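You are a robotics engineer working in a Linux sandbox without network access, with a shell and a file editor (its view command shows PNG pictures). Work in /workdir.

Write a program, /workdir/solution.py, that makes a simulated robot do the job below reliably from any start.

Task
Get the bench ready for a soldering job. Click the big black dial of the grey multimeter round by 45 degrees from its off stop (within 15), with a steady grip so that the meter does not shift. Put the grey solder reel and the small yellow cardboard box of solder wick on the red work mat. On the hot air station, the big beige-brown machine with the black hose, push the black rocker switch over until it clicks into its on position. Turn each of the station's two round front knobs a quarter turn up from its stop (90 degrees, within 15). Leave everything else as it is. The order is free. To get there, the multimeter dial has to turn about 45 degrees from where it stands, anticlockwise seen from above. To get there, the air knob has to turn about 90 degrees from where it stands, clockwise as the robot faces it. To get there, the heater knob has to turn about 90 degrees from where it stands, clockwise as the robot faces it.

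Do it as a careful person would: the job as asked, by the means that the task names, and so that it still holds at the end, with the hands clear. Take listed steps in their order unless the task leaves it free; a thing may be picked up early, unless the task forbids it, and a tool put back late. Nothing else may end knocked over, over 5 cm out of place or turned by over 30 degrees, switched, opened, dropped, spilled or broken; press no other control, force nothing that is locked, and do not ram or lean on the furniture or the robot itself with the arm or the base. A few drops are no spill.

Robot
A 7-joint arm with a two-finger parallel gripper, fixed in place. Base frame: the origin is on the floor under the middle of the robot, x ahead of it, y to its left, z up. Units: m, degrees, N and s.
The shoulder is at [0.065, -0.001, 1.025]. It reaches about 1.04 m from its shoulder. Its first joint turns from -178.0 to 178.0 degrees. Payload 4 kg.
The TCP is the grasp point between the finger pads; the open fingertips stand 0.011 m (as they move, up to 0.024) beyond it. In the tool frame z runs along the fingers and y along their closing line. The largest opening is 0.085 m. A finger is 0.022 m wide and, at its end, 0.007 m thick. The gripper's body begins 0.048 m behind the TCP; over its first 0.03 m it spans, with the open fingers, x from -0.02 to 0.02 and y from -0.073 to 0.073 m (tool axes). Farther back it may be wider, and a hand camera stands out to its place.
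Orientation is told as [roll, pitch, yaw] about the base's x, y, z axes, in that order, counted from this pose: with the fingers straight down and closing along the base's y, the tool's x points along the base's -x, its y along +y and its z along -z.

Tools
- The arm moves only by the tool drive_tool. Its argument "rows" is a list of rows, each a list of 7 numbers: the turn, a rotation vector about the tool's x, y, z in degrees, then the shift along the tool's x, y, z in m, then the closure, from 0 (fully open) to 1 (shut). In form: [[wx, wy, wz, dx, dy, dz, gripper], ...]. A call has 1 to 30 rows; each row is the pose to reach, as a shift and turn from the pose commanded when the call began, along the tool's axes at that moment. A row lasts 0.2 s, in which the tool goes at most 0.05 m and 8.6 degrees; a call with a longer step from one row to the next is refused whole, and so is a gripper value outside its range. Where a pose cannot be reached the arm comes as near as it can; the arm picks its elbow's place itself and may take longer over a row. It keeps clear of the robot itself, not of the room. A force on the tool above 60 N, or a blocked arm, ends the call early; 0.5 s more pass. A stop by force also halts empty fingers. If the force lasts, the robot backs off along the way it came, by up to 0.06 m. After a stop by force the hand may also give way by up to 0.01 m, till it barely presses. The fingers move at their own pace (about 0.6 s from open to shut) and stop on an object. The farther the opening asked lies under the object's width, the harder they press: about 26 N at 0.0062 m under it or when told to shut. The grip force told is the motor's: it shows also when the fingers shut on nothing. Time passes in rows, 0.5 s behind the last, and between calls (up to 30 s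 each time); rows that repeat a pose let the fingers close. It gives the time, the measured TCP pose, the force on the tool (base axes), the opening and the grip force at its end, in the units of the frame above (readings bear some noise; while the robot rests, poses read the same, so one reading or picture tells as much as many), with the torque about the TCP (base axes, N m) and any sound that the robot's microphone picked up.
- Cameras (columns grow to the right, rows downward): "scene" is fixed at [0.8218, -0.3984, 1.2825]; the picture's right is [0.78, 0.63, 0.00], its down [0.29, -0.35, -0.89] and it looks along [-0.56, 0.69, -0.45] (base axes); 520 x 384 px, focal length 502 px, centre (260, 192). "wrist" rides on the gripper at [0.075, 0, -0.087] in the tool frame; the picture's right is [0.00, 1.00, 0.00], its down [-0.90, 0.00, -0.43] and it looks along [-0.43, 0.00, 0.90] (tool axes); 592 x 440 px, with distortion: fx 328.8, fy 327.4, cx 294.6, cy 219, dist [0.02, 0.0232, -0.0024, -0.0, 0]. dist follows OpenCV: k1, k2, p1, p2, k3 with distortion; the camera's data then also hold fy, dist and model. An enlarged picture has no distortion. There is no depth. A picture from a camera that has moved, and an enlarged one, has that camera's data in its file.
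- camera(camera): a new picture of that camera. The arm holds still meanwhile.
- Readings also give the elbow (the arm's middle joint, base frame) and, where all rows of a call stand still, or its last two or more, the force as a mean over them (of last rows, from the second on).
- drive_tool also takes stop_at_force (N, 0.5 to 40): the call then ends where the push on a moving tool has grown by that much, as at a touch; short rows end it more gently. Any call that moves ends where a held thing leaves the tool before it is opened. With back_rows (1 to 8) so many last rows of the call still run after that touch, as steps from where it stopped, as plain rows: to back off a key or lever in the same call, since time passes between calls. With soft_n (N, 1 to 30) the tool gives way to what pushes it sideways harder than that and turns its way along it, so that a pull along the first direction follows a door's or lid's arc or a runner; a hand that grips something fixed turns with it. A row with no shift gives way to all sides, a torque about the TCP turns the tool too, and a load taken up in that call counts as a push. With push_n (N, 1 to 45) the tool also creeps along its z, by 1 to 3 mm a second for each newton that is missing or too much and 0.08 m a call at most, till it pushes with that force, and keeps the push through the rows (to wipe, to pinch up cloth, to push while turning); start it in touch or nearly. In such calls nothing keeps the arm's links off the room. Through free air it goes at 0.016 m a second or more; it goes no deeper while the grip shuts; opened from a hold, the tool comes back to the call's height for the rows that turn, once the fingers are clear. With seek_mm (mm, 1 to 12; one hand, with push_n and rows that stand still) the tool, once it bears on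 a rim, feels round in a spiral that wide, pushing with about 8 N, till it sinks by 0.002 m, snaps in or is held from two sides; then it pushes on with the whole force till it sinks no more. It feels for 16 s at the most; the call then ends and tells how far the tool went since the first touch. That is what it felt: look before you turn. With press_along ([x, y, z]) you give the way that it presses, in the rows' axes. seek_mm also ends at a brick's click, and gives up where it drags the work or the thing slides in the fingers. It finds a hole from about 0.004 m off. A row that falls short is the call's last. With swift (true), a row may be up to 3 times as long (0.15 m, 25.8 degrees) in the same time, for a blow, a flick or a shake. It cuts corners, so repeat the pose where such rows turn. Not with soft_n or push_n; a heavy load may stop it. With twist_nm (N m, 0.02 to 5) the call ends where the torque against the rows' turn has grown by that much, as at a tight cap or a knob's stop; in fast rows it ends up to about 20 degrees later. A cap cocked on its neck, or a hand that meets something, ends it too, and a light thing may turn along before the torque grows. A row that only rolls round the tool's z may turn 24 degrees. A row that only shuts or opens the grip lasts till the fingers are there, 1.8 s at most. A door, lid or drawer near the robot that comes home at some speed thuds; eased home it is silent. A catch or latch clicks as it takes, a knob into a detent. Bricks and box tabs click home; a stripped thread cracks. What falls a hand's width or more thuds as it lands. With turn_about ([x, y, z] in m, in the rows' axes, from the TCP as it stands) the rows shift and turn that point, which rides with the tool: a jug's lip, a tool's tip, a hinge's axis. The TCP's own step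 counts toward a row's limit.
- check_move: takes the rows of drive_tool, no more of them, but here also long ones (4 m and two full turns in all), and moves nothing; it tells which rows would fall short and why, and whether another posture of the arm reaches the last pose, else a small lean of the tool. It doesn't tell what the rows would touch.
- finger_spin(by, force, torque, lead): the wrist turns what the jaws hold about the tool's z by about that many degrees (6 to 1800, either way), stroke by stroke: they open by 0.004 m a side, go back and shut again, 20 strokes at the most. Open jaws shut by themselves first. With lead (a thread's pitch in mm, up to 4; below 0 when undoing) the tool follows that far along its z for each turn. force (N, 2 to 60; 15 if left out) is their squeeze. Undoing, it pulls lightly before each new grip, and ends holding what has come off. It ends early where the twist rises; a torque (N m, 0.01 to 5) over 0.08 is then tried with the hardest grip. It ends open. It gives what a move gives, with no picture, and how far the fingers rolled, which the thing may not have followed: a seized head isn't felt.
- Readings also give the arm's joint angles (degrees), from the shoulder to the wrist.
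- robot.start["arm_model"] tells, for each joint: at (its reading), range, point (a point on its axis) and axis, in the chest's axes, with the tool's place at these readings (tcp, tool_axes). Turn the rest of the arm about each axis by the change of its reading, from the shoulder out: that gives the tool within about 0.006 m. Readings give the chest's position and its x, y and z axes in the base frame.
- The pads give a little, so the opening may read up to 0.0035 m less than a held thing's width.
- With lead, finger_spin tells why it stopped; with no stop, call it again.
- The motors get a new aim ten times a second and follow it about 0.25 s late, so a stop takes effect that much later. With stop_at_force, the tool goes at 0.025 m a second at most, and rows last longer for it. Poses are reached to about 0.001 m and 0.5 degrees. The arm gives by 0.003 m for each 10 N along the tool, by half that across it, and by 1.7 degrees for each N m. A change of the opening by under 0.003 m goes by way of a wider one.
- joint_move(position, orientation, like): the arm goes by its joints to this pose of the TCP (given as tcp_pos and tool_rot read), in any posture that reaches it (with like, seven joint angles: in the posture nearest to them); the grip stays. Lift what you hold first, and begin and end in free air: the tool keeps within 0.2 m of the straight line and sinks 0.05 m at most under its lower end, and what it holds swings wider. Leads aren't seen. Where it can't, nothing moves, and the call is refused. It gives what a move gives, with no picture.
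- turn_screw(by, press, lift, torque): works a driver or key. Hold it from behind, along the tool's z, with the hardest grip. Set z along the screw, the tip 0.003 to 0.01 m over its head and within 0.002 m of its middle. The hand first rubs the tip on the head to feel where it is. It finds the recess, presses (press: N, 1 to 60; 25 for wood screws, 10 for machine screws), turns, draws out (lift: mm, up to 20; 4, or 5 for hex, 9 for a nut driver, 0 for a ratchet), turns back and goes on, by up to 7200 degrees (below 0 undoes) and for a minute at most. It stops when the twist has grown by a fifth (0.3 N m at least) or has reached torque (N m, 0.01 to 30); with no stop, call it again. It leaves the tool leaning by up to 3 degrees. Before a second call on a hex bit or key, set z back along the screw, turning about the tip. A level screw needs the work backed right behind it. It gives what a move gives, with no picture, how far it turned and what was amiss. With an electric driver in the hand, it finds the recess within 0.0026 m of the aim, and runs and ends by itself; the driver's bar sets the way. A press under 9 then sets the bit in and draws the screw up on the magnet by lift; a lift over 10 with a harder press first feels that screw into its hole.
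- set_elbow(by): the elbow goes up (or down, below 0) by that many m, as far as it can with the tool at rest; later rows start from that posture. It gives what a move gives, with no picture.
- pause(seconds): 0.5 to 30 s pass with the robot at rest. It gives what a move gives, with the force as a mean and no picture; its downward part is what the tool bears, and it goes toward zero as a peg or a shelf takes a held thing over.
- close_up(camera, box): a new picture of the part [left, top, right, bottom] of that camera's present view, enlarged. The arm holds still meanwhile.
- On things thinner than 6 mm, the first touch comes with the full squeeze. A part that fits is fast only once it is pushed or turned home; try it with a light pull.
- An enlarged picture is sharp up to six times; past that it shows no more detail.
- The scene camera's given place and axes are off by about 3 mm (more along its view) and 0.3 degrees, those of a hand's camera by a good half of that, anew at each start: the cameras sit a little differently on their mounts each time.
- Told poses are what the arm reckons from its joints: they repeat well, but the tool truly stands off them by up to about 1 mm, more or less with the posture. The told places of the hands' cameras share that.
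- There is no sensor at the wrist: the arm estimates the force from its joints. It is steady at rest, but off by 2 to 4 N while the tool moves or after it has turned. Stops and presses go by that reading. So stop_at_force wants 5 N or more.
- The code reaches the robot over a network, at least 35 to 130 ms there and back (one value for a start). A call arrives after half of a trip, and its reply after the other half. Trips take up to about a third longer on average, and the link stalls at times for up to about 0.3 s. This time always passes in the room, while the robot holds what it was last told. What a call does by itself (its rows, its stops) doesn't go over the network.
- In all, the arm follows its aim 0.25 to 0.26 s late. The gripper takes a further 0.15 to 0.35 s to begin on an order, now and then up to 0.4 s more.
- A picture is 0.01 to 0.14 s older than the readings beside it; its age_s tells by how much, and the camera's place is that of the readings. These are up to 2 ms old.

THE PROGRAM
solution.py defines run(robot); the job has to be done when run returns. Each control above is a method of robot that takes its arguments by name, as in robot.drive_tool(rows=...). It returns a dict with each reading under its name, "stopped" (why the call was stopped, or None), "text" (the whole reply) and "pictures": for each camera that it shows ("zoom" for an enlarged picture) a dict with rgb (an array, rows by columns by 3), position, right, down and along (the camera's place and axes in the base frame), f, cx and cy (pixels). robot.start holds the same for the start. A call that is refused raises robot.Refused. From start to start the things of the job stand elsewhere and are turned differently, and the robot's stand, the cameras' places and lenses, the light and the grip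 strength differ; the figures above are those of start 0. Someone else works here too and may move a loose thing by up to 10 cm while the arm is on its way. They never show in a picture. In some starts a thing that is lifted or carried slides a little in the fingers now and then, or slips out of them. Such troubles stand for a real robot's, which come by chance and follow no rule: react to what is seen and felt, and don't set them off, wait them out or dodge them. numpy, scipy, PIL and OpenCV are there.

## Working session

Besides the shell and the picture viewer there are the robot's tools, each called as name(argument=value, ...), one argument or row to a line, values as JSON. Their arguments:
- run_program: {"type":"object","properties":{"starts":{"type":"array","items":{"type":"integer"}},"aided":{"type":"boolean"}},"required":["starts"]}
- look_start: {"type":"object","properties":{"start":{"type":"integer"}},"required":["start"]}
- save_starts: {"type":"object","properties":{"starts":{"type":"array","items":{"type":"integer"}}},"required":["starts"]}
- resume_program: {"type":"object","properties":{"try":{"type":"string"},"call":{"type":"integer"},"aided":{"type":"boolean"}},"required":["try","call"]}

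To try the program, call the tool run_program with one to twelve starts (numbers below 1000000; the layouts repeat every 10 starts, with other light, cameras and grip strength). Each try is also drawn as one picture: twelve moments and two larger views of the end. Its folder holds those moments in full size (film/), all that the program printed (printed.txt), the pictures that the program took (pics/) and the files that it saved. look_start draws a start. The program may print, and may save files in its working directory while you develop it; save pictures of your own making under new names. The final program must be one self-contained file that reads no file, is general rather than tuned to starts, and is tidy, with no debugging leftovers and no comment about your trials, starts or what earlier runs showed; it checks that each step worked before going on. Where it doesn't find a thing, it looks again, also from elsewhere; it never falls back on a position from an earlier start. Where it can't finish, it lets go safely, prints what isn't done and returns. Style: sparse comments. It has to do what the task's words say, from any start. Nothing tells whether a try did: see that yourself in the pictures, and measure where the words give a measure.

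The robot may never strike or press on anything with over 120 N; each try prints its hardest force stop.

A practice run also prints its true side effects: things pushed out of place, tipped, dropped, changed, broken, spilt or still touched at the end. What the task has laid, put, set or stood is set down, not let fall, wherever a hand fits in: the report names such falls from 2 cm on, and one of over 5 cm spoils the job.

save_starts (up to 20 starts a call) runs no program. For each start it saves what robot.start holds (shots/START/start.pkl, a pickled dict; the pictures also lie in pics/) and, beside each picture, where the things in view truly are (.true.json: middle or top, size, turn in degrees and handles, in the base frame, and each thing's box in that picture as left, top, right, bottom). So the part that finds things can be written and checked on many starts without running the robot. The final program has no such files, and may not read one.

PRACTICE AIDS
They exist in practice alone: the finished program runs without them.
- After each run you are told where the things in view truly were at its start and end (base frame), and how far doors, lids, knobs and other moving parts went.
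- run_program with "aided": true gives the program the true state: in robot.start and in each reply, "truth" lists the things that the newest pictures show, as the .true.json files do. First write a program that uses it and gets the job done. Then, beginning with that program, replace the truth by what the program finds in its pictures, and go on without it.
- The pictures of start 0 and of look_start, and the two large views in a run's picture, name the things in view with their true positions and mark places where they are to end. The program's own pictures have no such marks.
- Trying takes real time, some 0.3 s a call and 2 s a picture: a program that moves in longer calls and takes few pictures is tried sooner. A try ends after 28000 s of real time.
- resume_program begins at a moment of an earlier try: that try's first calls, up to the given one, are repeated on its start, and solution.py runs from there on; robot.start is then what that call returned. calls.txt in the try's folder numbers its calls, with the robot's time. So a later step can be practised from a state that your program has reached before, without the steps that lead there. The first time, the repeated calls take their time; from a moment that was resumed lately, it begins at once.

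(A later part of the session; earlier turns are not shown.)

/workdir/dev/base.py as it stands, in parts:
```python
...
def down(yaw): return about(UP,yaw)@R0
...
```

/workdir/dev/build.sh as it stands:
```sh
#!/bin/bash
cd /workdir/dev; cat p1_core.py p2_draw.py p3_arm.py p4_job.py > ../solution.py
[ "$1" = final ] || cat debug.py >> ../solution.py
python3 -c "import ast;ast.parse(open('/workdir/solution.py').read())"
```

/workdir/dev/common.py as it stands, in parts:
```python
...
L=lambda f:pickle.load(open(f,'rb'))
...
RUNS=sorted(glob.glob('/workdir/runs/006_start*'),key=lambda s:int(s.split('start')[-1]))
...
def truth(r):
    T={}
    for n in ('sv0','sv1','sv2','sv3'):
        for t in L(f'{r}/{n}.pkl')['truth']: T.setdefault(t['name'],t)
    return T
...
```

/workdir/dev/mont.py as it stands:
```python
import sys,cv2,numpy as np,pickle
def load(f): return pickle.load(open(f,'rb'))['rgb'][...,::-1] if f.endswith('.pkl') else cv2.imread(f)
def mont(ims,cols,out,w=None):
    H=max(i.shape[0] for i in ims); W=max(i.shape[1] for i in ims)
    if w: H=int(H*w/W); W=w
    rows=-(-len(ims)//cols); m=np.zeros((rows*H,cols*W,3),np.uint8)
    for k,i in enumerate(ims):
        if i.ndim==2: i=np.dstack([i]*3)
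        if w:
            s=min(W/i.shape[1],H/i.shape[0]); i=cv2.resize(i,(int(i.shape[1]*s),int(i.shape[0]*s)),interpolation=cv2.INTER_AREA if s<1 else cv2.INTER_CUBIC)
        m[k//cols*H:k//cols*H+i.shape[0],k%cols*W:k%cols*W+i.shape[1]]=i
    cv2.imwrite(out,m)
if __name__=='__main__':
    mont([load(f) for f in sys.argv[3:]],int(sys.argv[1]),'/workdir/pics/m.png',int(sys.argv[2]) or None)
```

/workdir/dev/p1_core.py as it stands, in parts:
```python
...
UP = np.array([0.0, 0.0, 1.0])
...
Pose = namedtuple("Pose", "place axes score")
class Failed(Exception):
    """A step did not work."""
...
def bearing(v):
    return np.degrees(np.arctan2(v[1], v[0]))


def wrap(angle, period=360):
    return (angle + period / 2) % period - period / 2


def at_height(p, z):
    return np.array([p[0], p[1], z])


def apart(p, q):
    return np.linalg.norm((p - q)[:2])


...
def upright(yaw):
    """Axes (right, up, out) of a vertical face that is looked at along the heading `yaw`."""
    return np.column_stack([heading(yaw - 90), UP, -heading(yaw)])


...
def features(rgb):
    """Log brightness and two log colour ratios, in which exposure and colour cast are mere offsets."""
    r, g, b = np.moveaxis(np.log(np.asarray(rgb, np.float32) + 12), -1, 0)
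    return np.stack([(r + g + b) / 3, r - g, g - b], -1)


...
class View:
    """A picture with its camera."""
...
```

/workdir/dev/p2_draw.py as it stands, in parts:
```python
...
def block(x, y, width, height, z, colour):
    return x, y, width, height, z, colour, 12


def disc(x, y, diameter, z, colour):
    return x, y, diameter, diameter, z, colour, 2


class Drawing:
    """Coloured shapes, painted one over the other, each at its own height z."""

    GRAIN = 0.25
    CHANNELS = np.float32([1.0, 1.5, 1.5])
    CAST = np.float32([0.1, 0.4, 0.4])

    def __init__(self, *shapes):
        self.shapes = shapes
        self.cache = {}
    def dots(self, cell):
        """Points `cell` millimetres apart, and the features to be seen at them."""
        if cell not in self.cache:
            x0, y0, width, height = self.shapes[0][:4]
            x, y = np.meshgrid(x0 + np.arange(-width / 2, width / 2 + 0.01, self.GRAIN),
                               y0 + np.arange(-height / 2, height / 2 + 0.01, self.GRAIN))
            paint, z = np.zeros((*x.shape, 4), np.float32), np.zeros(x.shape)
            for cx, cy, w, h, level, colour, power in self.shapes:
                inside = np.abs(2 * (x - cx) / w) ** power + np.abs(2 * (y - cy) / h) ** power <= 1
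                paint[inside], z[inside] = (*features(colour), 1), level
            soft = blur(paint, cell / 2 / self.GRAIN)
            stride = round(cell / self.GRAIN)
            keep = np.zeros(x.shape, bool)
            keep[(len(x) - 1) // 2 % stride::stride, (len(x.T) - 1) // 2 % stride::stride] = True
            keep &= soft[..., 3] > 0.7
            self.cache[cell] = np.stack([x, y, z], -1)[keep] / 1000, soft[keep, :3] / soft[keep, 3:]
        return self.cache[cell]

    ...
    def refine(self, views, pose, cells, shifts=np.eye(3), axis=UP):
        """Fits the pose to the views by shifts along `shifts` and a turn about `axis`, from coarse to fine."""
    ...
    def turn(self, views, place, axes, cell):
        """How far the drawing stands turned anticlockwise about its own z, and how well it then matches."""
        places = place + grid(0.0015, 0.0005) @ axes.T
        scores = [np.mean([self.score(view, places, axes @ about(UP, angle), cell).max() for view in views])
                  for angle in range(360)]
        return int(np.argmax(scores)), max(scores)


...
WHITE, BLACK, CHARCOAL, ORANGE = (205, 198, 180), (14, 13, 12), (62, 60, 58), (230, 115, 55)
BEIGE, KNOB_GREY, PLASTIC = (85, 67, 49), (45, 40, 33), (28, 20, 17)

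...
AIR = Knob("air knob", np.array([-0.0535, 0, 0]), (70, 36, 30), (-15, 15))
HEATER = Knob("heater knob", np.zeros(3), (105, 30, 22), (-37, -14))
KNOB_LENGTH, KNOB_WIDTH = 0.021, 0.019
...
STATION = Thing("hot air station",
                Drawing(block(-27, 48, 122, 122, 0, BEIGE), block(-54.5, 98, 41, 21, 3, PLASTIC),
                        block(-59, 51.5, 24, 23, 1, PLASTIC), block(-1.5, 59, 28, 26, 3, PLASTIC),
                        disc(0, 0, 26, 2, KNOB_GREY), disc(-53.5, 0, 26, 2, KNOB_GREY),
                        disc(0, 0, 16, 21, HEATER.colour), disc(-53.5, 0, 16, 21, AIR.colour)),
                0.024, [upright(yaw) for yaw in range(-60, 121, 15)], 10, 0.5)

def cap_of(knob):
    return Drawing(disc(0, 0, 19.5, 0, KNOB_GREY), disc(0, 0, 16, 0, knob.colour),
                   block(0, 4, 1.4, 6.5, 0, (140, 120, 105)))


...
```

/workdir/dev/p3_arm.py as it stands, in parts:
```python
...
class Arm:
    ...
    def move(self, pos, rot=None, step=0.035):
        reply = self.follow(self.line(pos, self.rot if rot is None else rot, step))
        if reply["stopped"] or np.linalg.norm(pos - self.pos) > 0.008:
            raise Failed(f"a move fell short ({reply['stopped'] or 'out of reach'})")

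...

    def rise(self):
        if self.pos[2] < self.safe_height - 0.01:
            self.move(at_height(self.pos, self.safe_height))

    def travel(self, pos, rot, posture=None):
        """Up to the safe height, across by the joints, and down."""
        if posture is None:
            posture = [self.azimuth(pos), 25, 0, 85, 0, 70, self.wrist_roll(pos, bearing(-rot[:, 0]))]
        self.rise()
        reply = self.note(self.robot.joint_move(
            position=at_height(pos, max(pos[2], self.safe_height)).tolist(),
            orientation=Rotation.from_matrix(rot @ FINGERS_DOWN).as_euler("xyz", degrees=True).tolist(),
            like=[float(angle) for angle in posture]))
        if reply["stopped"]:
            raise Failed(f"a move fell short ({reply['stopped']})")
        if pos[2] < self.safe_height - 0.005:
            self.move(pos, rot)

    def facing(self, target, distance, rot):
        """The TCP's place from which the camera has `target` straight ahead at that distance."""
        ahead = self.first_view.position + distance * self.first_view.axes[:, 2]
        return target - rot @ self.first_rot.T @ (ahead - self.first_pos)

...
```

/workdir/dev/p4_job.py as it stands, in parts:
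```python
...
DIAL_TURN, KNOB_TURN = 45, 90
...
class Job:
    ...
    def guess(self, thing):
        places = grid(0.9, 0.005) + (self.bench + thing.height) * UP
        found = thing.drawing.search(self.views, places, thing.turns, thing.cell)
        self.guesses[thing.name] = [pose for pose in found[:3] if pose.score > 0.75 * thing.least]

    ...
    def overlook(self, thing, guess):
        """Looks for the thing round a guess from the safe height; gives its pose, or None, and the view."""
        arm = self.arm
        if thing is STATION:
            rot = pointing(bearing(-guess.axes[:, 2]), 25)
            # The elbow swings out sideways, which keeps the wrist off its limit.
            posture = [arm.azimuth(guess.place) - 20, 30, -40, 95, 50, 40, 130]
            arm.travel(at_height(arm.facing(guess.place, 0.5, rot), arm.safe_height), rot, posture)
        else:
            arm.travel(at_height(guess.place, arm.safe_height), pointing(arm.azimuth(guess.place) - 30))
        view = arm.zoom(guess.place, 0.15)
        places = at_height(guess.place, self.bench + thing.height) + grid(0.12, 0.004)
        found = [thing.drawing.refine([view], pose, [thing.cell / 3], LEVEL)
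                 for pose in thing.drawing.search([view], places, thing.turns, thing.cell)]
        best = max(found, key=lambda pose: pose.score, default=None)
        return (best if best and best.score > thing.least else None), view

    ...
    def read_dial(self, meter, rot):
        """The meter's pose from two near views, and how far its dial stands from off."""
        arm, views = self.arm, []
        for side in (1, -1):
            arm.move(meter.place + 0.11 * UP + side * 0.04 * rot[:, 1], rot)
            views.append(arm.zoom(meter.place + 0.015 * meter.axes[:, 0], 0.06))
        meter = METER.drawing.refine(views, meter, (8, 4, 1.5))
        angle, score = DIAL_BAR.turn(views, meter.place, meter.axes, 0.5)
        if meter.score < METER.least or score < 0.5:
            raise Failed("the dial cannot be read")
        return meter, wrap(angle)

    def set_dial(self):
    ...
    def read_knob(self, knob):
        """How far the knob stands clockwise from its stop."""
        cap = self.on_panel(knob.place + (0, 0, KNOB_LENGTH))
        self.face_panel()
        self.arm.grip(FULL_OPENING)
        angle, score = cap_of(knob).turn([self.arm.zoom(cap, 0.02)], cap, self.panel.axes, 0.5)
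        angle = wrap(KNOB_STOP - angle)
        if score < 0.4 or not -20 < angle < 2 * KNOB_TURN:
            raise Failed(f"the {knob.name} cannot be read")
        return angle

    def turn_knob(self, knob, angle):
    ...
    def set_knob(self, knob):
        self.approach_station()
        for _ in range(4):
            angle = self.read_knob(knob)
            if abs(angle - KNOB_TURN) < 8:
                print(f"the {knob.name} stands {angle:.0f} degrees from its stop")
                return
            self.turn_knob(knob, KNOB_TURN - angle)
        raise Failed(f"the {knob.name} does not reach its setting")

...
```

View /workdir/pics/m.png

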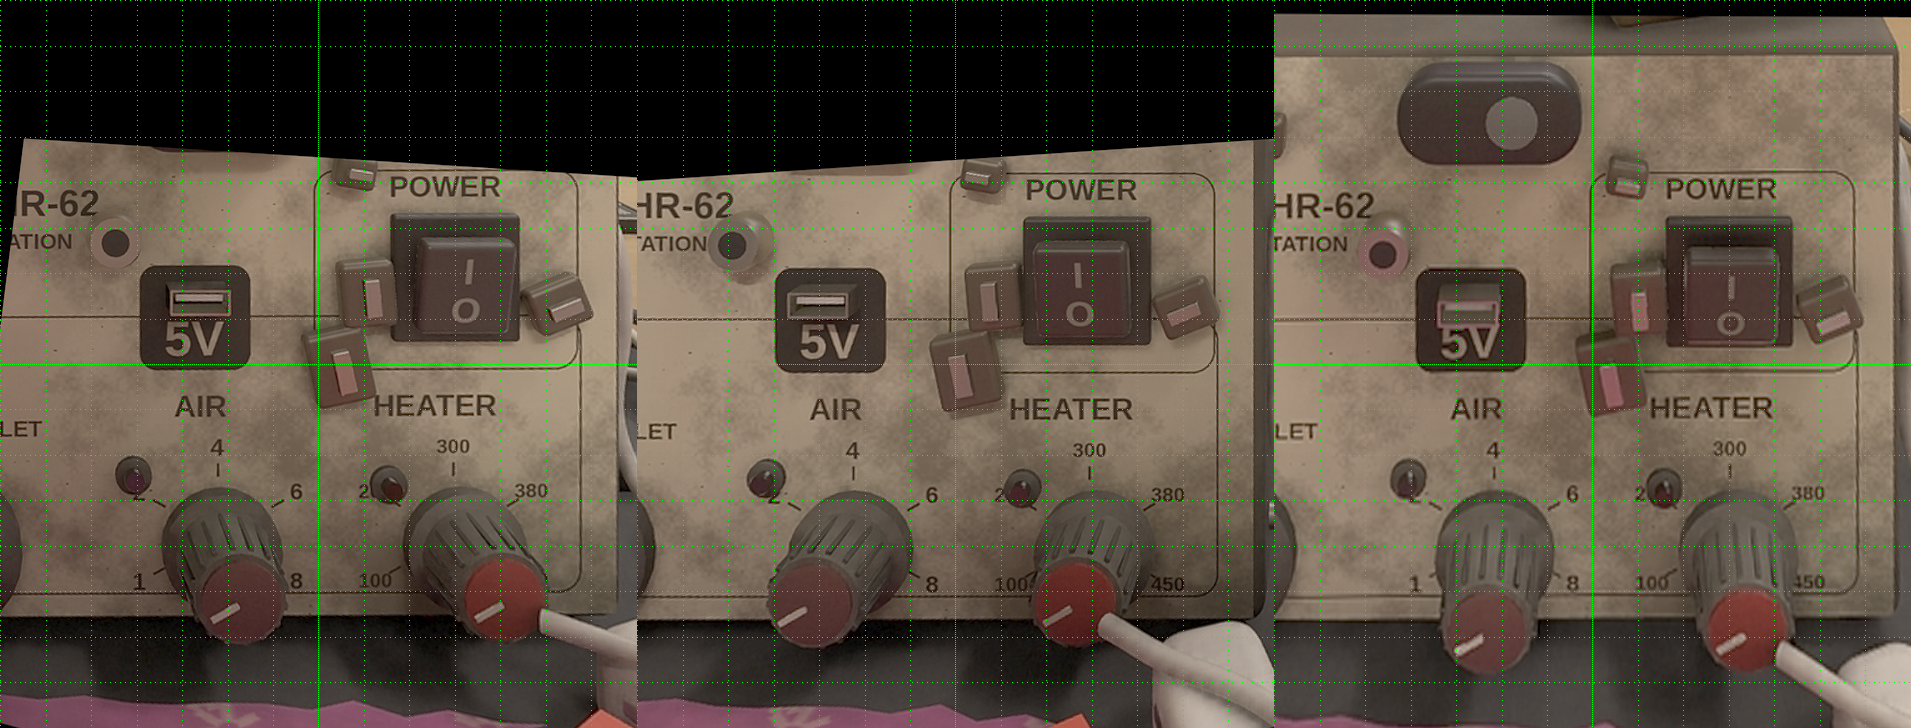

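```bash
cd /workdir/dev && python3 - <<'E'
s=open('p2_draw.py').read()
s=s.replace('''    """Coloured shapes, painted one over the other, each at its own height z."""''','''    """Coloured shapes, painted one over the other, each at its own height z; the colour None rubs out."""''')
s=s.replace('''                paint[inside], z[inside] = (*features(colour), 1), level
''','''                paint[inside], z[inside] = (*features(colour), 1) if colour else 0, level
''')
a=s.index('                Drawing(block(-27, 48'); b=s.index('                0.024, [upright')
s=s[:a]+'''                Drawing(block(-28, 48, 120, 120, 0, BEIGE), block(-54, 97.5, 40, 21, 3, PLASTIC),
                        block(-58.5, 50.5, 24, 23, 0, PLASTIC), block(-1.5, 59, 27.5, 28, 2, PLASTIC),
                        block(-27.5, 39.5, 13, 16, 4, BROWN), block(-21.5, 56, 12, 14, 4, BROWN),
                        block(20.5, 54, 13, 11, 4, BROWN),
                        disc(0, 0, 26, 1, KNOB_GREY), disc(-53.5, 0, 26, 1, KNOB_GREY),
                        block(0, -9, 44, 16, 0, None), block(-53.5, -9, 44, 16, 0, None),
                        disc(0, 0, 20, 20, KNOB_GREY), disc(-53.5, 0, 20, 20, KNOB_GREY),
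                        disc(0, 0, 16.5, 21, HEATER.colour), disc(-53.5, 0, 16.5, 21, AIR.colour)),
'''+s[b:]
s=s.replace("BEIGE, KNOB_GREY, PLASTIC = (85, 67, 49), (45, 40, 33), (28, 20, 17)","BEIGE, BROWN, KNOB_GREY, PLASTIC = (85, 67, 49), (52, 38, 28), (42, 36, 30), (30, 21, 18)")
open('p2_draw.py','w').write(s)
s=open('p3_arm.py').read()
s=s.replace('''    def rise(self):
        if self.pos[2] < self.safe_height - 0.01:
            self.move(at_height(self.pos, self.safe_height))
''','''    def above(self, place):
        """The place at the safe height, drawn in to where the arm reaches it with the fingers down."""
        return at_height(self.base + (place - self.base) * min(1, 0.55 / apart(place, self.base)), self.safe_height)

    def rise(self):
        if self.pos[2] < self.safe_height - 0.01:
            self.move(self.above(self.pos))
''').replace("position=at_height(pos, max(pos[2], self.safe_height)).tolist(),","position=self.above(pos).tolist(),")
open('p3_arm.py','w').write(s)
s=open('p4_job.py').read()
s=s.replace("arm.travel(at_height(arm.facing(guess.place, 0.5, rot), arm.safe_height), rot, posture)","arm.travel(arm.above(arm.facing(guess.place, 0.5, rot)), rot, posture)")
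s=s.replace("arm.travel(at_height(guess.place, arm.safe_height), pointing","arm.travel(arm.above(guess.place), pointing")
open('p4_job.py','w').write(s)
E
cat > t6.py <<'E'
from common import *
for r in RUNS:
    T=truth(r); h=np.array(T['heater knob']['pivot']); sv=[View(L(f'{r}/st{i}.pkl')) for i in range(3)]
    q=STATION.drawing.refine(sv,Pose(h+.003,upright(52),0),(8,4,1.5))
    ks=[cap_of(k).turn(sv[1:2],q.place+q.axes@(k.place+KNOB_LENGTH*UP),q.axes,.5) for k in (AIR,HEATER)]
    print(r[-7:],'| st',np.round((q.place-h)@upright(48.6)*1000,1),f'{bearing(-q.axes[:,2]):.1f} {q.score:.2f}',[(k[0],round(float(k[1]),2)) for k in ks],flush=True)
E
python3 t6.py
```

```text
_start0 | st [-2.6 -3.2 -1.8] 50.0 0.74 [(124, 0.7), (129, 0.76)]
_start1 | st [-2.9 -2.9 -2.1] 50.3 0.71 [(121, 0.66), (127, 0.74)]
_start2 | st [-1.5 -2.2 -2.9] 50.1 0.71 [(123, 0.69), (127, 0.77)]
_start3 | st [-0.1 -2.7 -3.5] 50.5 0.72 [(123, 0.66), (128, 0.72)]
_start4 | st [-0.2 -1.  -2.1] 50.3 0.68 [(124, 0.67), (127, 0.75)]
_start5 | st [-1.9 -2.2 -1.4] 50.2 0.72 [(119, 0.71), (133, 0.76)]
_start6 | st [-0.6  1.6 -1.5] 50.2 0.65 [(124, 0.69), (128, 0.74)]
_start7 | st [-0.6 -3.2 -0.8] 50.5 0.71 [(121, 0.73), (126, 0.75)]
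_start8 | st [-3.  -2.  -3.5] 50.6 0.68 [(122, 0.65), (130, 0.71)]
_start9 | st [-0.2 -2.2 -2.2] 50.3 0.71 [(121, 0.67), (128, 0.74)]
start11 | st [-1.8 -2.6 -2.8] 50.4 0.73 [(125, 0.66), (129, 0.73)]
start13 | st [ 1.  -0.9 -2.4] 50.2 0.69 [(125, 0.67), (129, 0.77)]
```

```bash
cd /workdir/dev && python3 - <<'E'
s=open('p4_job.py').read()
s=s.replace('''            raise Failed(f"the {knob.name} cannot be read")
        return angle
''','''            raise Failed(f"the {knob.name} cannot be read")
        return 0 if angle < 10 else angle
''').replace("if abs(angle - KNOB_TURN) < 8:","if abs(angle - KNOB_TURN) < 10:")
s=s.replace("        return meter, wrap(angle)\n","        return meter, 0 if abs(wrap(angle)) < 8 else wrap(angle)\n")
open('p4_job.py','w').write(s)
E
./build.sh
```

```text
(no output)
```

run_program(
  starts=[1,2,3,4,5,6],
)

```text
start 1: the program ran to its end; ended at 339 s after 161 calls; force stops 0; side effects: meter was pushed out of place; wire spool was pushed out of place; mouse was pushed out of place; tape strip was pushed out of place; glue was pushed out of place; brass tip was pushed out of place; picture: runs/008_start1/film.png
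truly, at the start (base frame, m): multimeter dial middle [0.683, 0.011, 0.801], turned to 0.0 degrees (shut 0.0, open 225.0); solder reel middle [0.347, 0.452, 0.778], turned -48.0 degrees; red work mat top [0.502, 0.206, 0.762], turned -45.0 degrees; yellow solder wick box middle [0.321, 0.361, 0.769], turned 9.0 degrees; hot air station power switch middle [0.549, 0.551, 0.843], turned to -11.0 degrees (shut -11.0, open 11.0); air knob middle [0.508, 0.582, 0.784], turned to 0.0 degrees (shut 0.0, open 240.0); heater knob middle [0.549, 0.547, 0.784], turned to 0.0 degrees (shut 0.0, open 240.0)
truly, at the end (base frame, m): multimeter dial middle [0.738, -0.033, 0.801], turned to 44.9 degrees (shut 0.0, open 225.0); solder reel middle [0.513, 0.194, 0.778], turned -69.0 degrees; red work mat top [0.613, 0.079, 0.762], turned -30.0 degrees; yellow solder wick box middle [0.471, 0.259, 0.769], turned -13.0 degrees; hot air station power switch middle [0.55, 0.55, 0.844], turned to 10.9 degrees (shut -11.0, open 11.0); air knob middle [0.509, 0.582, 0.784], turned to 92.1 degrees (shut 0.0, open 240.0); heater knob middle [0.549, 0.547, 0.784], turned to 90.6 degrees (shut 0.0, open 240.0); red tape liner middle [0.56, 0.349, 0.76], turned -68.0 degrees; white phone battery middle [0.661, 0.255, 0.78], turned -103.0 degrees; dark blue phone middle [0.78, 0.181, 0.903], turned -55.0 degrees; cut-off black USB plug middle [0.577, 0.395, 0.767], turned 144.0 degrees; battery connector middle [0.674, 0.301, 0.786], turned to 40.0 degrees (shut 0.0, open 70.0); graphite strip middle [0.585, 0.374, 0.761], turned -26.0 degrees; red hook probe middle [0.648, 0.239, 0.766], turned -35.0 degrees; thin blue wire middle [0.526, 0.452, 0.773]; mint earbud case middle [0.609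, 0.433, 0.783], turned -8.0 degrees
truly, parts that move: multimeter dial turns from 0 (shut) to 225 (open) degrees: 0 at the start, 0 to 44.9 on the way, 44.9 at the end; hot air station power switch turns from -11 (shut) to 11 (open) degrees: -11 at the start, -11 to 10.9 on the way, 10.9 at the end; air knob turns from 0 (shut) to 240 (open) degrees: 0 at the start, 0 to 92.1 on the way, 92.1 at the end; heater knob turns from 0 (shut) to 240 (open) degrees: 0 at the start, 0 to 90.7 on the way, 90.6 at the end; multimeter hold button slides from 0 (shut) to 2 (open) mm: -0 at the start, -0 to -0 on the way, -0 at the end; battery connector turns from 0 (shut) to 70 (open) degrees: 40 at the start, 40 to 40 on the way, 40 at the end; multimeter light button slides from 0 (shut) to 2 (open) mm: -0 at the start, -0 to -0 on the way, -0 at the end; left mouse button turns from 0 (shut) to 1 (open) degrees: -0 at the start, -0 to -0 on the way, -0 at the end
the solder reel is on the mat
the solder wick box is on the mat
the dial stands 46 degrees from off
the air knob stands 91 degrees from its stop
the heater knob stands 92 degrees from its stop
the station is on
the solder reel is on the mat
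the solder wick box is on the mat
all done

start 2: the program ran to its end; ended at 419 s after 260 calls; force stops 0; side effects: none; picture: runs/008_start2/film.png
truly, at the start (base frame, m): multimeter dial middle [0.612, 0.011, 0.801], turned to 0.0 degrees (shut 0.0, open 225.0); solder reel middle [0.27, 0.365, 0.778], turned 12.0 degrees; red work mat top [0.432, 0.206, 0.762], turned -45.0 degrees; yellow solder wick box middle [0.208, 0.39, 0.769], turned -37.0 degrees; hot air station power switch middle [0.479, 0.551, 0.843], turned to -11.0 degrees (shut -11.0, open 11.0); air knob middle [0.438, 0.582, 0.784], turned to 0.0 degrees (shut 0.0, open 240.0); heater knob middle [0.478, 0.547, 0.784], turned to 0.0 degrees (shut 0.0, open 240.0)
truly, at the end (base frame, m): multimeter dial middle [0.61, 0.012, 0.801], turned to 45.1 degrees (shut 0.0, open 225.0); solder reel middle [0.444, 0.186, 0.78], turned -7.0 degrees; red work mat top [0.432, 0.206, 0.762], turned -45.0 degrees; yellow solder wick box middle [0.405, 0.258, 0.771], turned -69.0 degrees; hot air station power switch middle [0.479, 0.55, 0.843], turned to -10.9 degrees (shut -11.0, open 11.0); air knob middle [0.438, 0.582, 0.784], turned to 90.2 degrees (shut 0.0, open 240.0); heater knob middle [0.478, 0.547, 0.784], turned to 94.5 degrees (shut 0.0, open 240.0); dark blue phone middle [0.668, 0.185, 0.903], turned -75.0 degrees; red rubber work mat middle [0.462, 0.229, 0.761], turned -45.0 degrees; white phone battery middle [0.553, 0.291, 0.782], turned -119.0 degrees; red hook probe middle [0.506, 0.339, 0.768], turned -55.0 degrees; blue-grey rag middle [0.535, 0.177, 0.775], its own corners [[0.469, 0.227, 0.774], [0.552, 0.102, 0.778], [0.611, 0.126, 0.769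], [0.504, 0.259, 0.77]], 86% lying open; battery connector middle [0.579, 0.331, 0.788], turned to 40.0 degrees (shut 0.0, open 70.0); looped white cable middle [0.557, 0.196, 0.771]; red tape liner middle [0.481, 0.388, 0.762], turned -114.0 degrees; cut-off black USB plug middle [0.506, 0.397, 0.768], turned 134.0 degrees
truly, parts that move: multimeter dial turns from 0 (shut) to 225 (open) degrees: 0 at the start, 0 to 45.1 on the way, 45.1 at the end; hot air station power switch turns from -11 (shut) to 11 (open) degrees: -11 at the start, -11 to -10.8 on the way, -10.9 at the end; air knob turns from 0 (shut) to 240 (open) degrees: 0 at the start, 0 to 90.2 on the way, 90.2 at the end; heater knob turns from 0 (shut) to 240 (open) degrees: 0 at the start, 0 to 94.5 on the way, 94.5 at the end; multimeter hold button slides from 0 (shut) to 2 (open) mm: -0 at the start, -0 to -0 on the way, -0 at the end; multimeter light button slides from 0 (shut) to 2 (open) mm: -0 at the start, -0 to -0 on the way, -0 at the end; left mouse button turns from 0 (shut) to 1 (open) degrees: -0 at the start, -0 to -0 on the way, -0 at the end; mouse wheel turns from 0 (shut) to 360 (open) degrees: 0 at the start, 0 to 0 on the way, 0 at the end
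the solder reel is not where it was; looking again
the solder reel is on the mat
the solder wick box is on the mat
the dial stands 46 degrees from off
the air knob stands 86 degrees from its stop
the heater knob stands 95 degrees from its stop
switch_on: the station's lamps stay dark
switch_on: the station's lamps stay dark
switch_on: the station's lamps stay dark
the solder reel is on the mat
the solder wick box is on the mat
NOT DONE: power switch

start 3: the program ran to its end; ended at 294 s after 142 calls; force stops 0; side effects: none; picture: runs/008_start3/film.png
truly, at the start (base frame, m): multimeter dial middle [0.612, -0.059, 0.801], turned to 0.0 degrees (shut 0.0, open 225.0); solder reel middle [0.266, 0.253, 0.778], turned 91.0 degrees; red work mat top [0.432, 0.136, 0.762], turned -45.0 degrees; yellow solder wick box middle [0.179, 0.339, 0.769], turned 18.0 degrees; hot air station power switch middle [0.479, 0.48, 0.843], turned to -11.0 degrees (shut -11.0, open 11.0); air knob middle [0.438, 0.511, 0.784], turned to 0.0 degrees (shut 0.0, open 240.0); heater knob middle [0.478, 0.476, 0.784], turned to 0.0 degrees (shut 0.0, open 240.0); dark blue phone middle [0.668, 0.114, 0.903], turned -75.0 degrees; red rubber work mat middle [0.462, 0.159, 0.761], turned -45.0 degrees; white phone battery middle [0.553, 0.221, 0.782], turned -119.0 degrees; blue-grey rag middle [0.535, 0.107, 0.775], its own corners [[0.469, 0.157, 0.774], [0.552, 0.031, 0.778], [0.611, 0.056, 0.769], [0.504, 0.188, 0.77]], 86% lying open; red hook probe middle [0.506, 0.268, 0.768], turned -55.0 degrees; battery connector middle [0.579, 0.261, 0.788], turned to 40.0 degrees (shut 0.0, open 70.0); looped white cable middle [0.557, 0.125, 0.771]; flux tin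 middle [0.576, 0.129, 0.768], turned -45.0 degrees; red tape liner middle [0.481, 0.318, 0.762], turned -114.0 degrees
truly, at the end (base frame, m): multimeter dial middle [0.612, -0.06, 0.801], turned to 45.0 degrees (shut 0.0, open 225.0); solder reel middle [0.438, 0.118, 0.78], turned 57.0 degrees; red work mat top [0.432, 0.136, 0.762], turned -45.0 degrees; yellow solder wick box middle [0.399, 0.192, 0.771], turned -24.0 degrees; hot air station power switch middle [0.479, 0.48, 0.843], turned to -11.0 degrees (shut -11.0, open 11.0); air knob middle [0.438, 0.511, 0.784], turned to 0.0 degrees (shut 0.0, open 240.0); heater knob middle [0.478, 0.476, 0.784], turned to 0.0 degrees (shut 0.0, open 240.0); dark blue phone middle [0.668, 0.114, 0.903], turned -75.0 degrees; red rubber work mat middle [0.462, 0.159, 0.761], turned -45.0 degrees; white phone battery middle [0.553, 0.221, 0.782], turned -119.0 degrees; red hook probe middle [0.506, 0.268, 0.768], turned -55.0 degrees; blue-grey rag middle [0.535, 0.107, 0.775], its own corners [[0.469, 0.157, 0.774], [0.552, 0.031, 0.778], [0.611, 0.056, 0.769], [0.504, 0.188, 0.77]], 86% lying open; battery connector middle [0.579, 0.261, 0.788], turned to 40.0 degrees (shut 0.0, open 70.0); red tape liner middle [0.481, 0.318, 0.762], turned -114.0 degrees; looped white cable middle [0.557, 0.125, 0.771]; cut-off black USB plug middle [0.506, 0.327, 0.768], turned 134.0 degrees
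truly, parts that move: multimeter dial turns from 0 (shut) to 225 (open) degrees: 0 at the start, 0 to 45 on the way, 45 at the end; hot air station power switch turns from -11 (shut) to 11 (open) degrees: -11 at the start, -11 to -11 on the way, -11 at the end; air knob turns from 0 (shut) to 240 (open) degrees: 0 at the start, 0 to 0 on the way, 0 at the end; heater knob turns from 0 (shut) to 240 (open) degrees: 0 at the start, 0 to 0 on the way, 0 at the end; battery connector turns from 0 (shut) to 70 (open) degrees: 40 at the start, 40 to 40 on the way, 40 at the end; multimeter hold button slides from 0 (shut) to 2 (open) mm: -0 at the start, -0 to -0 on the way, -0 at the end; multimeter light button slides from 0 (shut) to 2 (open) mm: -0 at the start, -0 to -0 on the way, -0 at the end; left mouse button turns from 0 (shut) to 1 (open) degrees: -0 at the start, -0 to -0 on the way, -0 at the end
the solder reel is on the mat
the solder wick box is on the mat
the dial stands 45 degrees from off
set_knob: a move fell short (out of reach)
set_knob: a move fell short (out of reach)
set_knob: a move fell short (out of reach)
set_knob: a move fell short (out of reach)
set_knob: a move fell short (out of reach)
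set_knob: a move fell short (out of reach)
switch_on: a move fell short (out of reach)
switch_on: a move fell short (out of reach)
switch_on: a move fell short (out of reach)
the solder reel is on the mat
the solder wick box is on the mat
NOT DONE: air knob, heater knob, power switch

start 4: the program ran to its end; ended at 769 s after 412 calls; force stops 0; side effects: none; picture: runs/008_start4/film.png
truly, at the start (base frame, m): multimeter dial middle [0.612, -0.059, 0.801], turned to 0.0 degrees (shut 0.0, open 225.0); solder reel middle [0.261, 0.33, 0.778], turned -129.0 degrees; red work mat top [0.432, 0.136, 0.762], turned -45.0 degrees; yellow solder wick box middle [0.317, 0.273, 0.769], turned -36.0 degrees; hot air station power switch middle [0.479, 0.48, 0.843], turned to -11.0 degrees (shut -11.0, open 11.0); air knob middle [0.438, 0.511, 0.784], turned to 0.0 degrees (shut 0.0, open 240.0); heater knob middle [0.478, 0.476, 0.784], turned to 0.0 degrees (shut 0.0, open 240.0); black spares box middle [0.372, 0.395, 0.768], turned -85.0 degrees; black USB plug middle [0.324, 0.413, 0.765], turned 100.0 degrees; amber screw box middle [0.527, 0.516, 0.905], turned -23.0 degrees; steel shim middle [0.311, 0.406, 0.761], turned -44.0 degrees; heat tape roll middle [0.344, 0.43, 0.766], turned -45.0 degrees; hot air gun middle [0.34, 0.601, 0.885], turned -131.0 degrees; thin blue wire middle [0.456, 0.381, 0.773]; old grey cable middle [0.291, 0.443, 0.763]; red spares box middle [0.438, 0.419, 0.769], turned -97.0 degrees
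truly, at the end (base frame, m): multimeter dial middle [0.609, -0.057, 0.801], turned to 45.3 degrees (shut 0.0, open 225.0); solder reel middle [0.44, 0.116, 0.78], turned -171.0 degrees; red work mat top [0.432, 0.136, 0.762], turned -45.0 degrees; yellow solder wick box middle [0.317, 0.273, 0.769], turned -36.0 degrees; hot air station power switch middle [0.479, 0.48, 0.843], turned to -11.0 degrees (shut -11.0, open 11.0); air knob middle [0.438, 0.511, 0.784], turned to 0.0 degrees (shut 0.0, open 240.0); heater knob middle [0.478, 0.476, 0.784], turned to 0.0 degrees (shut 0.0, open 240.0); black spares box middle [0.372, 0.395, 0.768], turned -85.0 degrees; black USB plug middle [0.324, 0.413, 0.765], turned 100.0 degrees; steel shim middle [0.311, 0.406, 0.761], turned -44.0 degrees; heat tape roll middle [0.344, 0.43, 0.766], turned -45.0 degrees; thin blue wire middle [0.456, 0.381, 0.773]; old grey cable middle [0.291, 0.443, 0.763]; amber screw box middle [0.527, 0.516, 0.905], turned -23.0 degrees; red tape liner middle [0.481, 0.318, 0.762], turned -114.0 degrees; red spares box middle [0.438, 0.419, 0.769], turned -97.0 degrees
truly, parts that move: multimeter dial turns from 0 (shut) to 225 (open) degrees: 0 at the start, 0 to 45.3 on the way, 45.3 at the end; hot air station power switch turns from -11 (shut) to 11 (open) degrees: -11 at the start, -11 to -11 on the way, -11 at the end; air knob turns from 0 (shut) to 240 (open) degrees: 0 at the start, 0 to 0 on the way, 0 at the end; heater knob turns from 0 (shut) to 240 (open) degrees: 0 at the start, 0 to 0 on the way, 0 at the end; multimeter hold button slides from 0 (shut) to 2 (open) mm: -0 at the start, -0 to -0 on the way, -0 at the end; multimeter light button slides from 0 (shut) to 2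 (open) mm: -0 at the start, -0 to -0 on the way, -0 at the end; left mouse button turns from 0 (shut) to 1 (open) degrees: -0 at the start, -0 to -0 on the way, -0 at the end; right mouse button turns from 0 (shut) to 1 (open) degrees: -0 at the start, -0 to -0 on the way, -0 at the end
ng again
the solder wick box is not where it was; looking again
the solder wick box is not where it was; looking again
the solder wick box is not where it was; looking again
the solder wick box is not where it was; looking again
the solder wick box is not where it was; looking again
the solder wick box is not where it was; looking again
the solder wick box is not where it was; looking again
put_on_mat: the solder wick box could not be brought to the mat
the solder wick box is not where it was; looking again
the solder wick box is not where it was; looking again
the solder wick box is not where it was; looking again
the solder wick box is not where it was; looking again
the solder wick box is not where it was; looking again
the solder wick box is not where it was; looking again
the solder wick box is not where it was; looking again
the solder wick box is not where it was; looking again
put_on_mat: the solder wick box could not be brought to the mat
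the solder wick box is not where it was; looking again
the solder wick box is not where it was; looking again
the solder wick box is not where it was; looking again
the solder wick box is not where it was; looking again
the solder wick box is not where it was; looking again
the solder wick box is not where it was; looking again
the solder wick box is not where it was; looking again
the solder wick box is not where it was; looking again
put_on_mat: the solder wick box could not be brought to the mat
the dial stands 46 degrees from off
set_knob: a move fell short (out of reach)
set_knob: a move fell short (out of reach)
set_knob: a move fell short (out of reach)
set_knob: a move fell short (out of reach)
set_knob: a move fell short (out of reach)
set_knob: a move fell short (out of reach)
switch_on: a move fell short (out of reach)
switch_on: a move fell short (out of reach)
switch_on: a move fell short (out of reach)
the solder reel is on the mat
the solder wick box is not where it was; looking again
the solder wick box is not where it was; looking again
the solder wick box is not where it was; looking again
the solder wick box is not where it was; looking again
the solder wick box is not where it was; looking again
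the solder wick box is not where it was; looking again
the solder wick box is not where it was; looking again
the solder wick box is not where it was; looking again
put_on_mat: the solder wick box could not be brought to the mat
NOT DONE: solder wick box on the mat, air knob, heater knob, power switch

start 5: the program ran to its end; ended at 315 s after 176 calls; force stops 0; side effects: none; picture: runs/008_start5/film.png
truly, at the start (base frame, m): multimeter dial middle [0.612, 0.011, 0.801], turned to 0.0 degrees (shut 0.0, open 225.0); solder reel middle [0.24, 0.427, 0.778], turned 130.0 degrees; red work mat top [0.432, 0.206, 0.762], turned -45.0 degrees; yellow solder wick box middle [0.165, 0.4, 0.769], turned -153.0 degrees; hot air station power switch middle [0.479, 0.55, 0.843], turned to -11.0 degrees (shut -11.0, open 11.0); air knob middle [0.438, 0.582, 0.784], turned to 0.0 degrees (shut 0.0, open 240.0); heater knob middle [0.478, 0.547, 0.784], turned to 0.0 degrees (shut 0.0, open 240.0); steel shim middle [0.311, 0.477, 0.761], turned -44.0 degrees; black USB plug middle [0.324, 0.484, 0.765], turned 100.0 degrees; black spares box middle [0.373, 0.465, 0.768], turned -85.0 degrees; old grey cable middle [0.291, 0.514, 0.763]; heat tape roll middle [0.344, 0.501, 0.766], turned -45.0 degrees; cut-off black phone plug middle [0.296, 0.525, 0.763], turned -28.0 degrees; hot air gun middle [0.341, 0.672, 0.885], turned -131.0 degrees; short black cable middle [0.324, 0.551, 0.762]; thin blue wire middle [0.456, 0.452, 0.773]
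truly, at the end (base frame, m): multimeter dial middle [0.611, 0.012, 0.801], turned to 44.9 degrees (shut 0.0, open 225.0); solder reel middle [0.436, 0.186, 0.78], turned 95.0 degrees; red work mat top [0.432, 0.206, 0.762], turned -45.0 degrees; yellow solder wick box middle [0.397, 0.261, 0.771], turned 169.0 degrees; hot air station power switch middle [0.479, 0.55, 0.844], turned to 11.0 degrees (shut -11.0, open 11.0); air knob middle [0.438, 0.581, 0.784], turned to 91.8 degrees (shut 0.0, open 240.0); heater knob middle [0.478, 0.547, 0.784], turned to 91.8 degrees (shut 0.0, open 240.0); dark blue phone middle [0.668, 0.184, 0.903], turned -75.0 degrees; red rubber work mat middle [0.463, 0.229, 0.761], turned -45.0 degrees; white phone battery middle [0.553, 0.291, 0.782], turned -119.0 degrees; red hook probe middle [0.506, 0.338, 0.768], turned -55.0 degrees; blue-grey rag middle [0.535, 0.177, 0.775], its own corners [[0.469, 0.227, 0.774], [0.552, 0.102, 0.778], [0.611, 0.126, 0.769], [0.504, 0.258, 0.771]], 86% lying open; battery connector middle [0.579, 0.331, 0.788], turned to 40.0 degrees (shut 0.0, open 70.0); red tape liner middle [0.481, 0.388, 0.762], turned -114.0 degrees; looped white cable middle [0.557, 0.196, 0.771]; cut-off black USB plug middle [0.506, 0.397, 0.768], turned 134.0 degrees
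truly, parts that move: multimeter dial turns from 0 (shut) to 225 (open) degrees: 0 at the start, 0 to 44.9 on the way, 44.9 at the end; hot air station power switch turns from -11 (shut) to 11 (open) degrees: -11 at the start, -11 to 11 on the way, 11 at the end; air knob turns from 0 (shut) to 240 (open) degrees: 0 at the start, 0 to 91.8 on the way, 91.8 at the end; heater knob turns from 0 (shut) to 240 (open) degrees: 0 at the start, 0 to 91.9 on the way, 91.8 at the end; multimeter hold button slides from 0 (shut) to 2 (open) mm: -0 at the start, -0 to -0 on the way, -0 at the end; multimeter light button slides from 0 (shut) to 2 (open) mm: -0 at the start, -0 to -0 on the way, -0 at the end; left mouse button turns from 0 (shut) to 1 (open) degrees: -0 at the start, -0 to -0 on the way, -0 at the end; mouse wheel turns from 0 (shut) to 360 (open) degrees: 0 at the start, 0 to 0 on the way, 0 at the end
the solder reel is not where it was; looking again
the solder reel is on the mat
the solder wick box is on the mat
the dial stands 46 degrees from off
the air knob stands 88 degrees from its stop
the heater knob stands 92 degrees from its stop
the station is on
the solder reel is on the mat
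the solder wick box is on the mat
all done

start 6: the program ran to its end; ended at 943 s after 534 calls; force stops 0; side effects: none; picture: runs/008_start6/film.png
truly, at the start (base frame, m): multimeter dial middle [0.577, 0.046, 0.801], turned to 0.0 degrees (shut 0.0, open 225.0); solder reel middle [0.3, 0.426, 0.778], turned 38.0 degrees; red work mat top [0.396, 0.242, 0.762], turned -45.0 degrees; yellow solder wick box middle [0.219, 0.403, 0.769], turned -21.0 degrees; hot air station power switch middle [0.444, 0.586, 0.843], turned to -11.0 degrees (shut -11.0, open 11.0); air knob middle [0.403, 0.617, 0.784], turned to 0.0 degrees (shut 0.0, open 240.0); heater knob middle [0.443, 0.582, 0.784], turned to 0.0 degrees (shut 0.0, open 240.0); black spares box middle [0.337, 0.501, 0.768], turned -85.0 degrees; black USB plug middle [0.288, 0.519, 0.765], turned 100.0 degrees; steel shim middle [0.276, 0.512, 0.761], turned -44.0 degrees; heat tape roll middle [0.309, 0.536, 0.766], turned -45.0 degrees; old grey cable middle [0.255, 0.549, 0.763]; thin blue wire middle [0.421, 0.487, 0.773]; cut-off black phone plug middle [0.26, 0.561, 0.763], turned -28.0 degrees; red tape liner middle [0.446, 0.424, 0.762], turned -115.0 degrees; red spares box middle [0.403, 0.525, 0.769], turned -97.0 degrees
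truly, at the end (base frame, m): multimeter dial middle [0.575, 0.048, 0.801], turned to 45.1 degrees (shut 0.0, open 225.0); solder reel middle [0.401, 0.221, 0.78], turned 12.0 degrees; red work mat top [0.396, 0.242, 0.762], turned -45.0 degrees; yellow solder wick box middle [0.219, 0.403, 0.769], turned -21.0 degrees; hot air station power switch middle [0.444, 0.586, 0.844], turned to 11.0 degrees (shut -11.0, open 11.0); air knob middle [0.403, 0.617, 0.784], turned to 92.0 degrees (shut 0.0, open 240.0); heater knob middle [0.443, 0.582, 0.784], turned to 93.0 degrees (shut 0.0, open 240.0); steel shim middle [0.276, 0.512, 0.761], turned -44.0 degrees; black USB plug middle [0.288, 0.519, 0.765], turned 100.0 degrees; black spares box middle [0.337, 0.501, 0.768], turned -85.0 degrees; old grey cable middle [0.255, 0.549, 0.763]; heat tape roll middle [0.309, 0.536, 0.766], turned -45.0 degrees; cut-off black phone plug middle [0.26, 0.561, 0.763], turned -28.0 degrees; hot air gun middle [0.305, 0.706, 0.885], turned -131.0 degrees; short black cable middle [0.289, 0.586, 0.762]; thin blue wire middle [0.421, 0.487, 0.773]
truly, parts that move: multimeter dial turns from 0 (shut) to 225 (open) degrees: 0 at the start, 0 to 45.1 on the way, 45.1 at the end; hot air station power switch turns from -11 (shut) to 11 (open) degrees: -11 at the start, -11 to 11 on the way, 11 at the end; air knob turns from 0 (shut) to 240 (open) degrees: 0 at the start, 0 to 92.1 on the way, 92 at the end; heater knob turns from 0 (shut) to 240 (open) degrees: 0 at the start, 0 to 93.1 on the way, 93 at the end; multimeter hold button slides from 0 (shut) to 2 (open) mm: -0 at the start, -0 to -0 on the way, -0 at the end; multimeter light button slides from 0 (shut) to 2 (open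) mm: -0 at the start, -0 to -0 on the way, -0 at the end; left mouse button turns from 0 (shut) to 1 (open) degrees: -0 at the start, -0 to -0 on the way, -0 at the end; right mouse button turns from 0 (shut) to 1 (open) degrees: -0 at the start, -0 to -0 on the way, -0 at the end
the solder reel is on the mat
the solder wick box is not where it was; looking again
the solder wick box is not where it was; looking again
the solder wick box is not where it was; looking again
the solder wick box is not where it was; looking again
the solder wick box is not where it was; looking again
the solder wick box is not where it was; looking again
the solder wick box is not where it was; looking again
the solder wick box is not where it was; looking again
put_on_mat: the solder wick box could not be brought to the mat
the solder wick box is not where it was; looking again
the solder wick box is not where it was; looking again
the solder wick box is not where it was; looking again
the solder wick box is not where it was; looking again
the solder wick box is not where it was; looking again
the solder wick box is not where it was; looking again
the solder wick box is not where it was; looking again
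the solder wick box is not where it was; looking again
put_on_mat: the solder wick box could not be brought to the mat
the solder wick box is not where it was; looking again
the solder wick box is not where it was; looking again
the solder wick box is not where it was; looking again
the solder wick box is not where it was; looking again
the solder wick box is not where it was; looking again
the solder wick box is not where it was; looking again
the solder wick box is not where it was; looking again
the solder wick box is not where it was; looking again
put_on_mat: the solder wick box could not be brought to the mat
the dial stands 45 degrees from off
the air knob stands 86 degrees from its stop
the heater knob stands 94 degrees from its stop
the station is on
the solder reel is on the mat
the solder wick box is not where it was; looking again
the solder wick box is not where it was; looking again
the solder wick box is not where it was; looking again
the solder wick box is not where it was; looking again
the solder wick box is not where it was; looking again
the solder wick box is not where it was; looking again
the solder wick box is not where it was; looking again
the solder wick box is not where it was; looking again
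put_on_mat: the solder wick box could not be brought to the mat
NOT DONE: solder wick box on the mat
```

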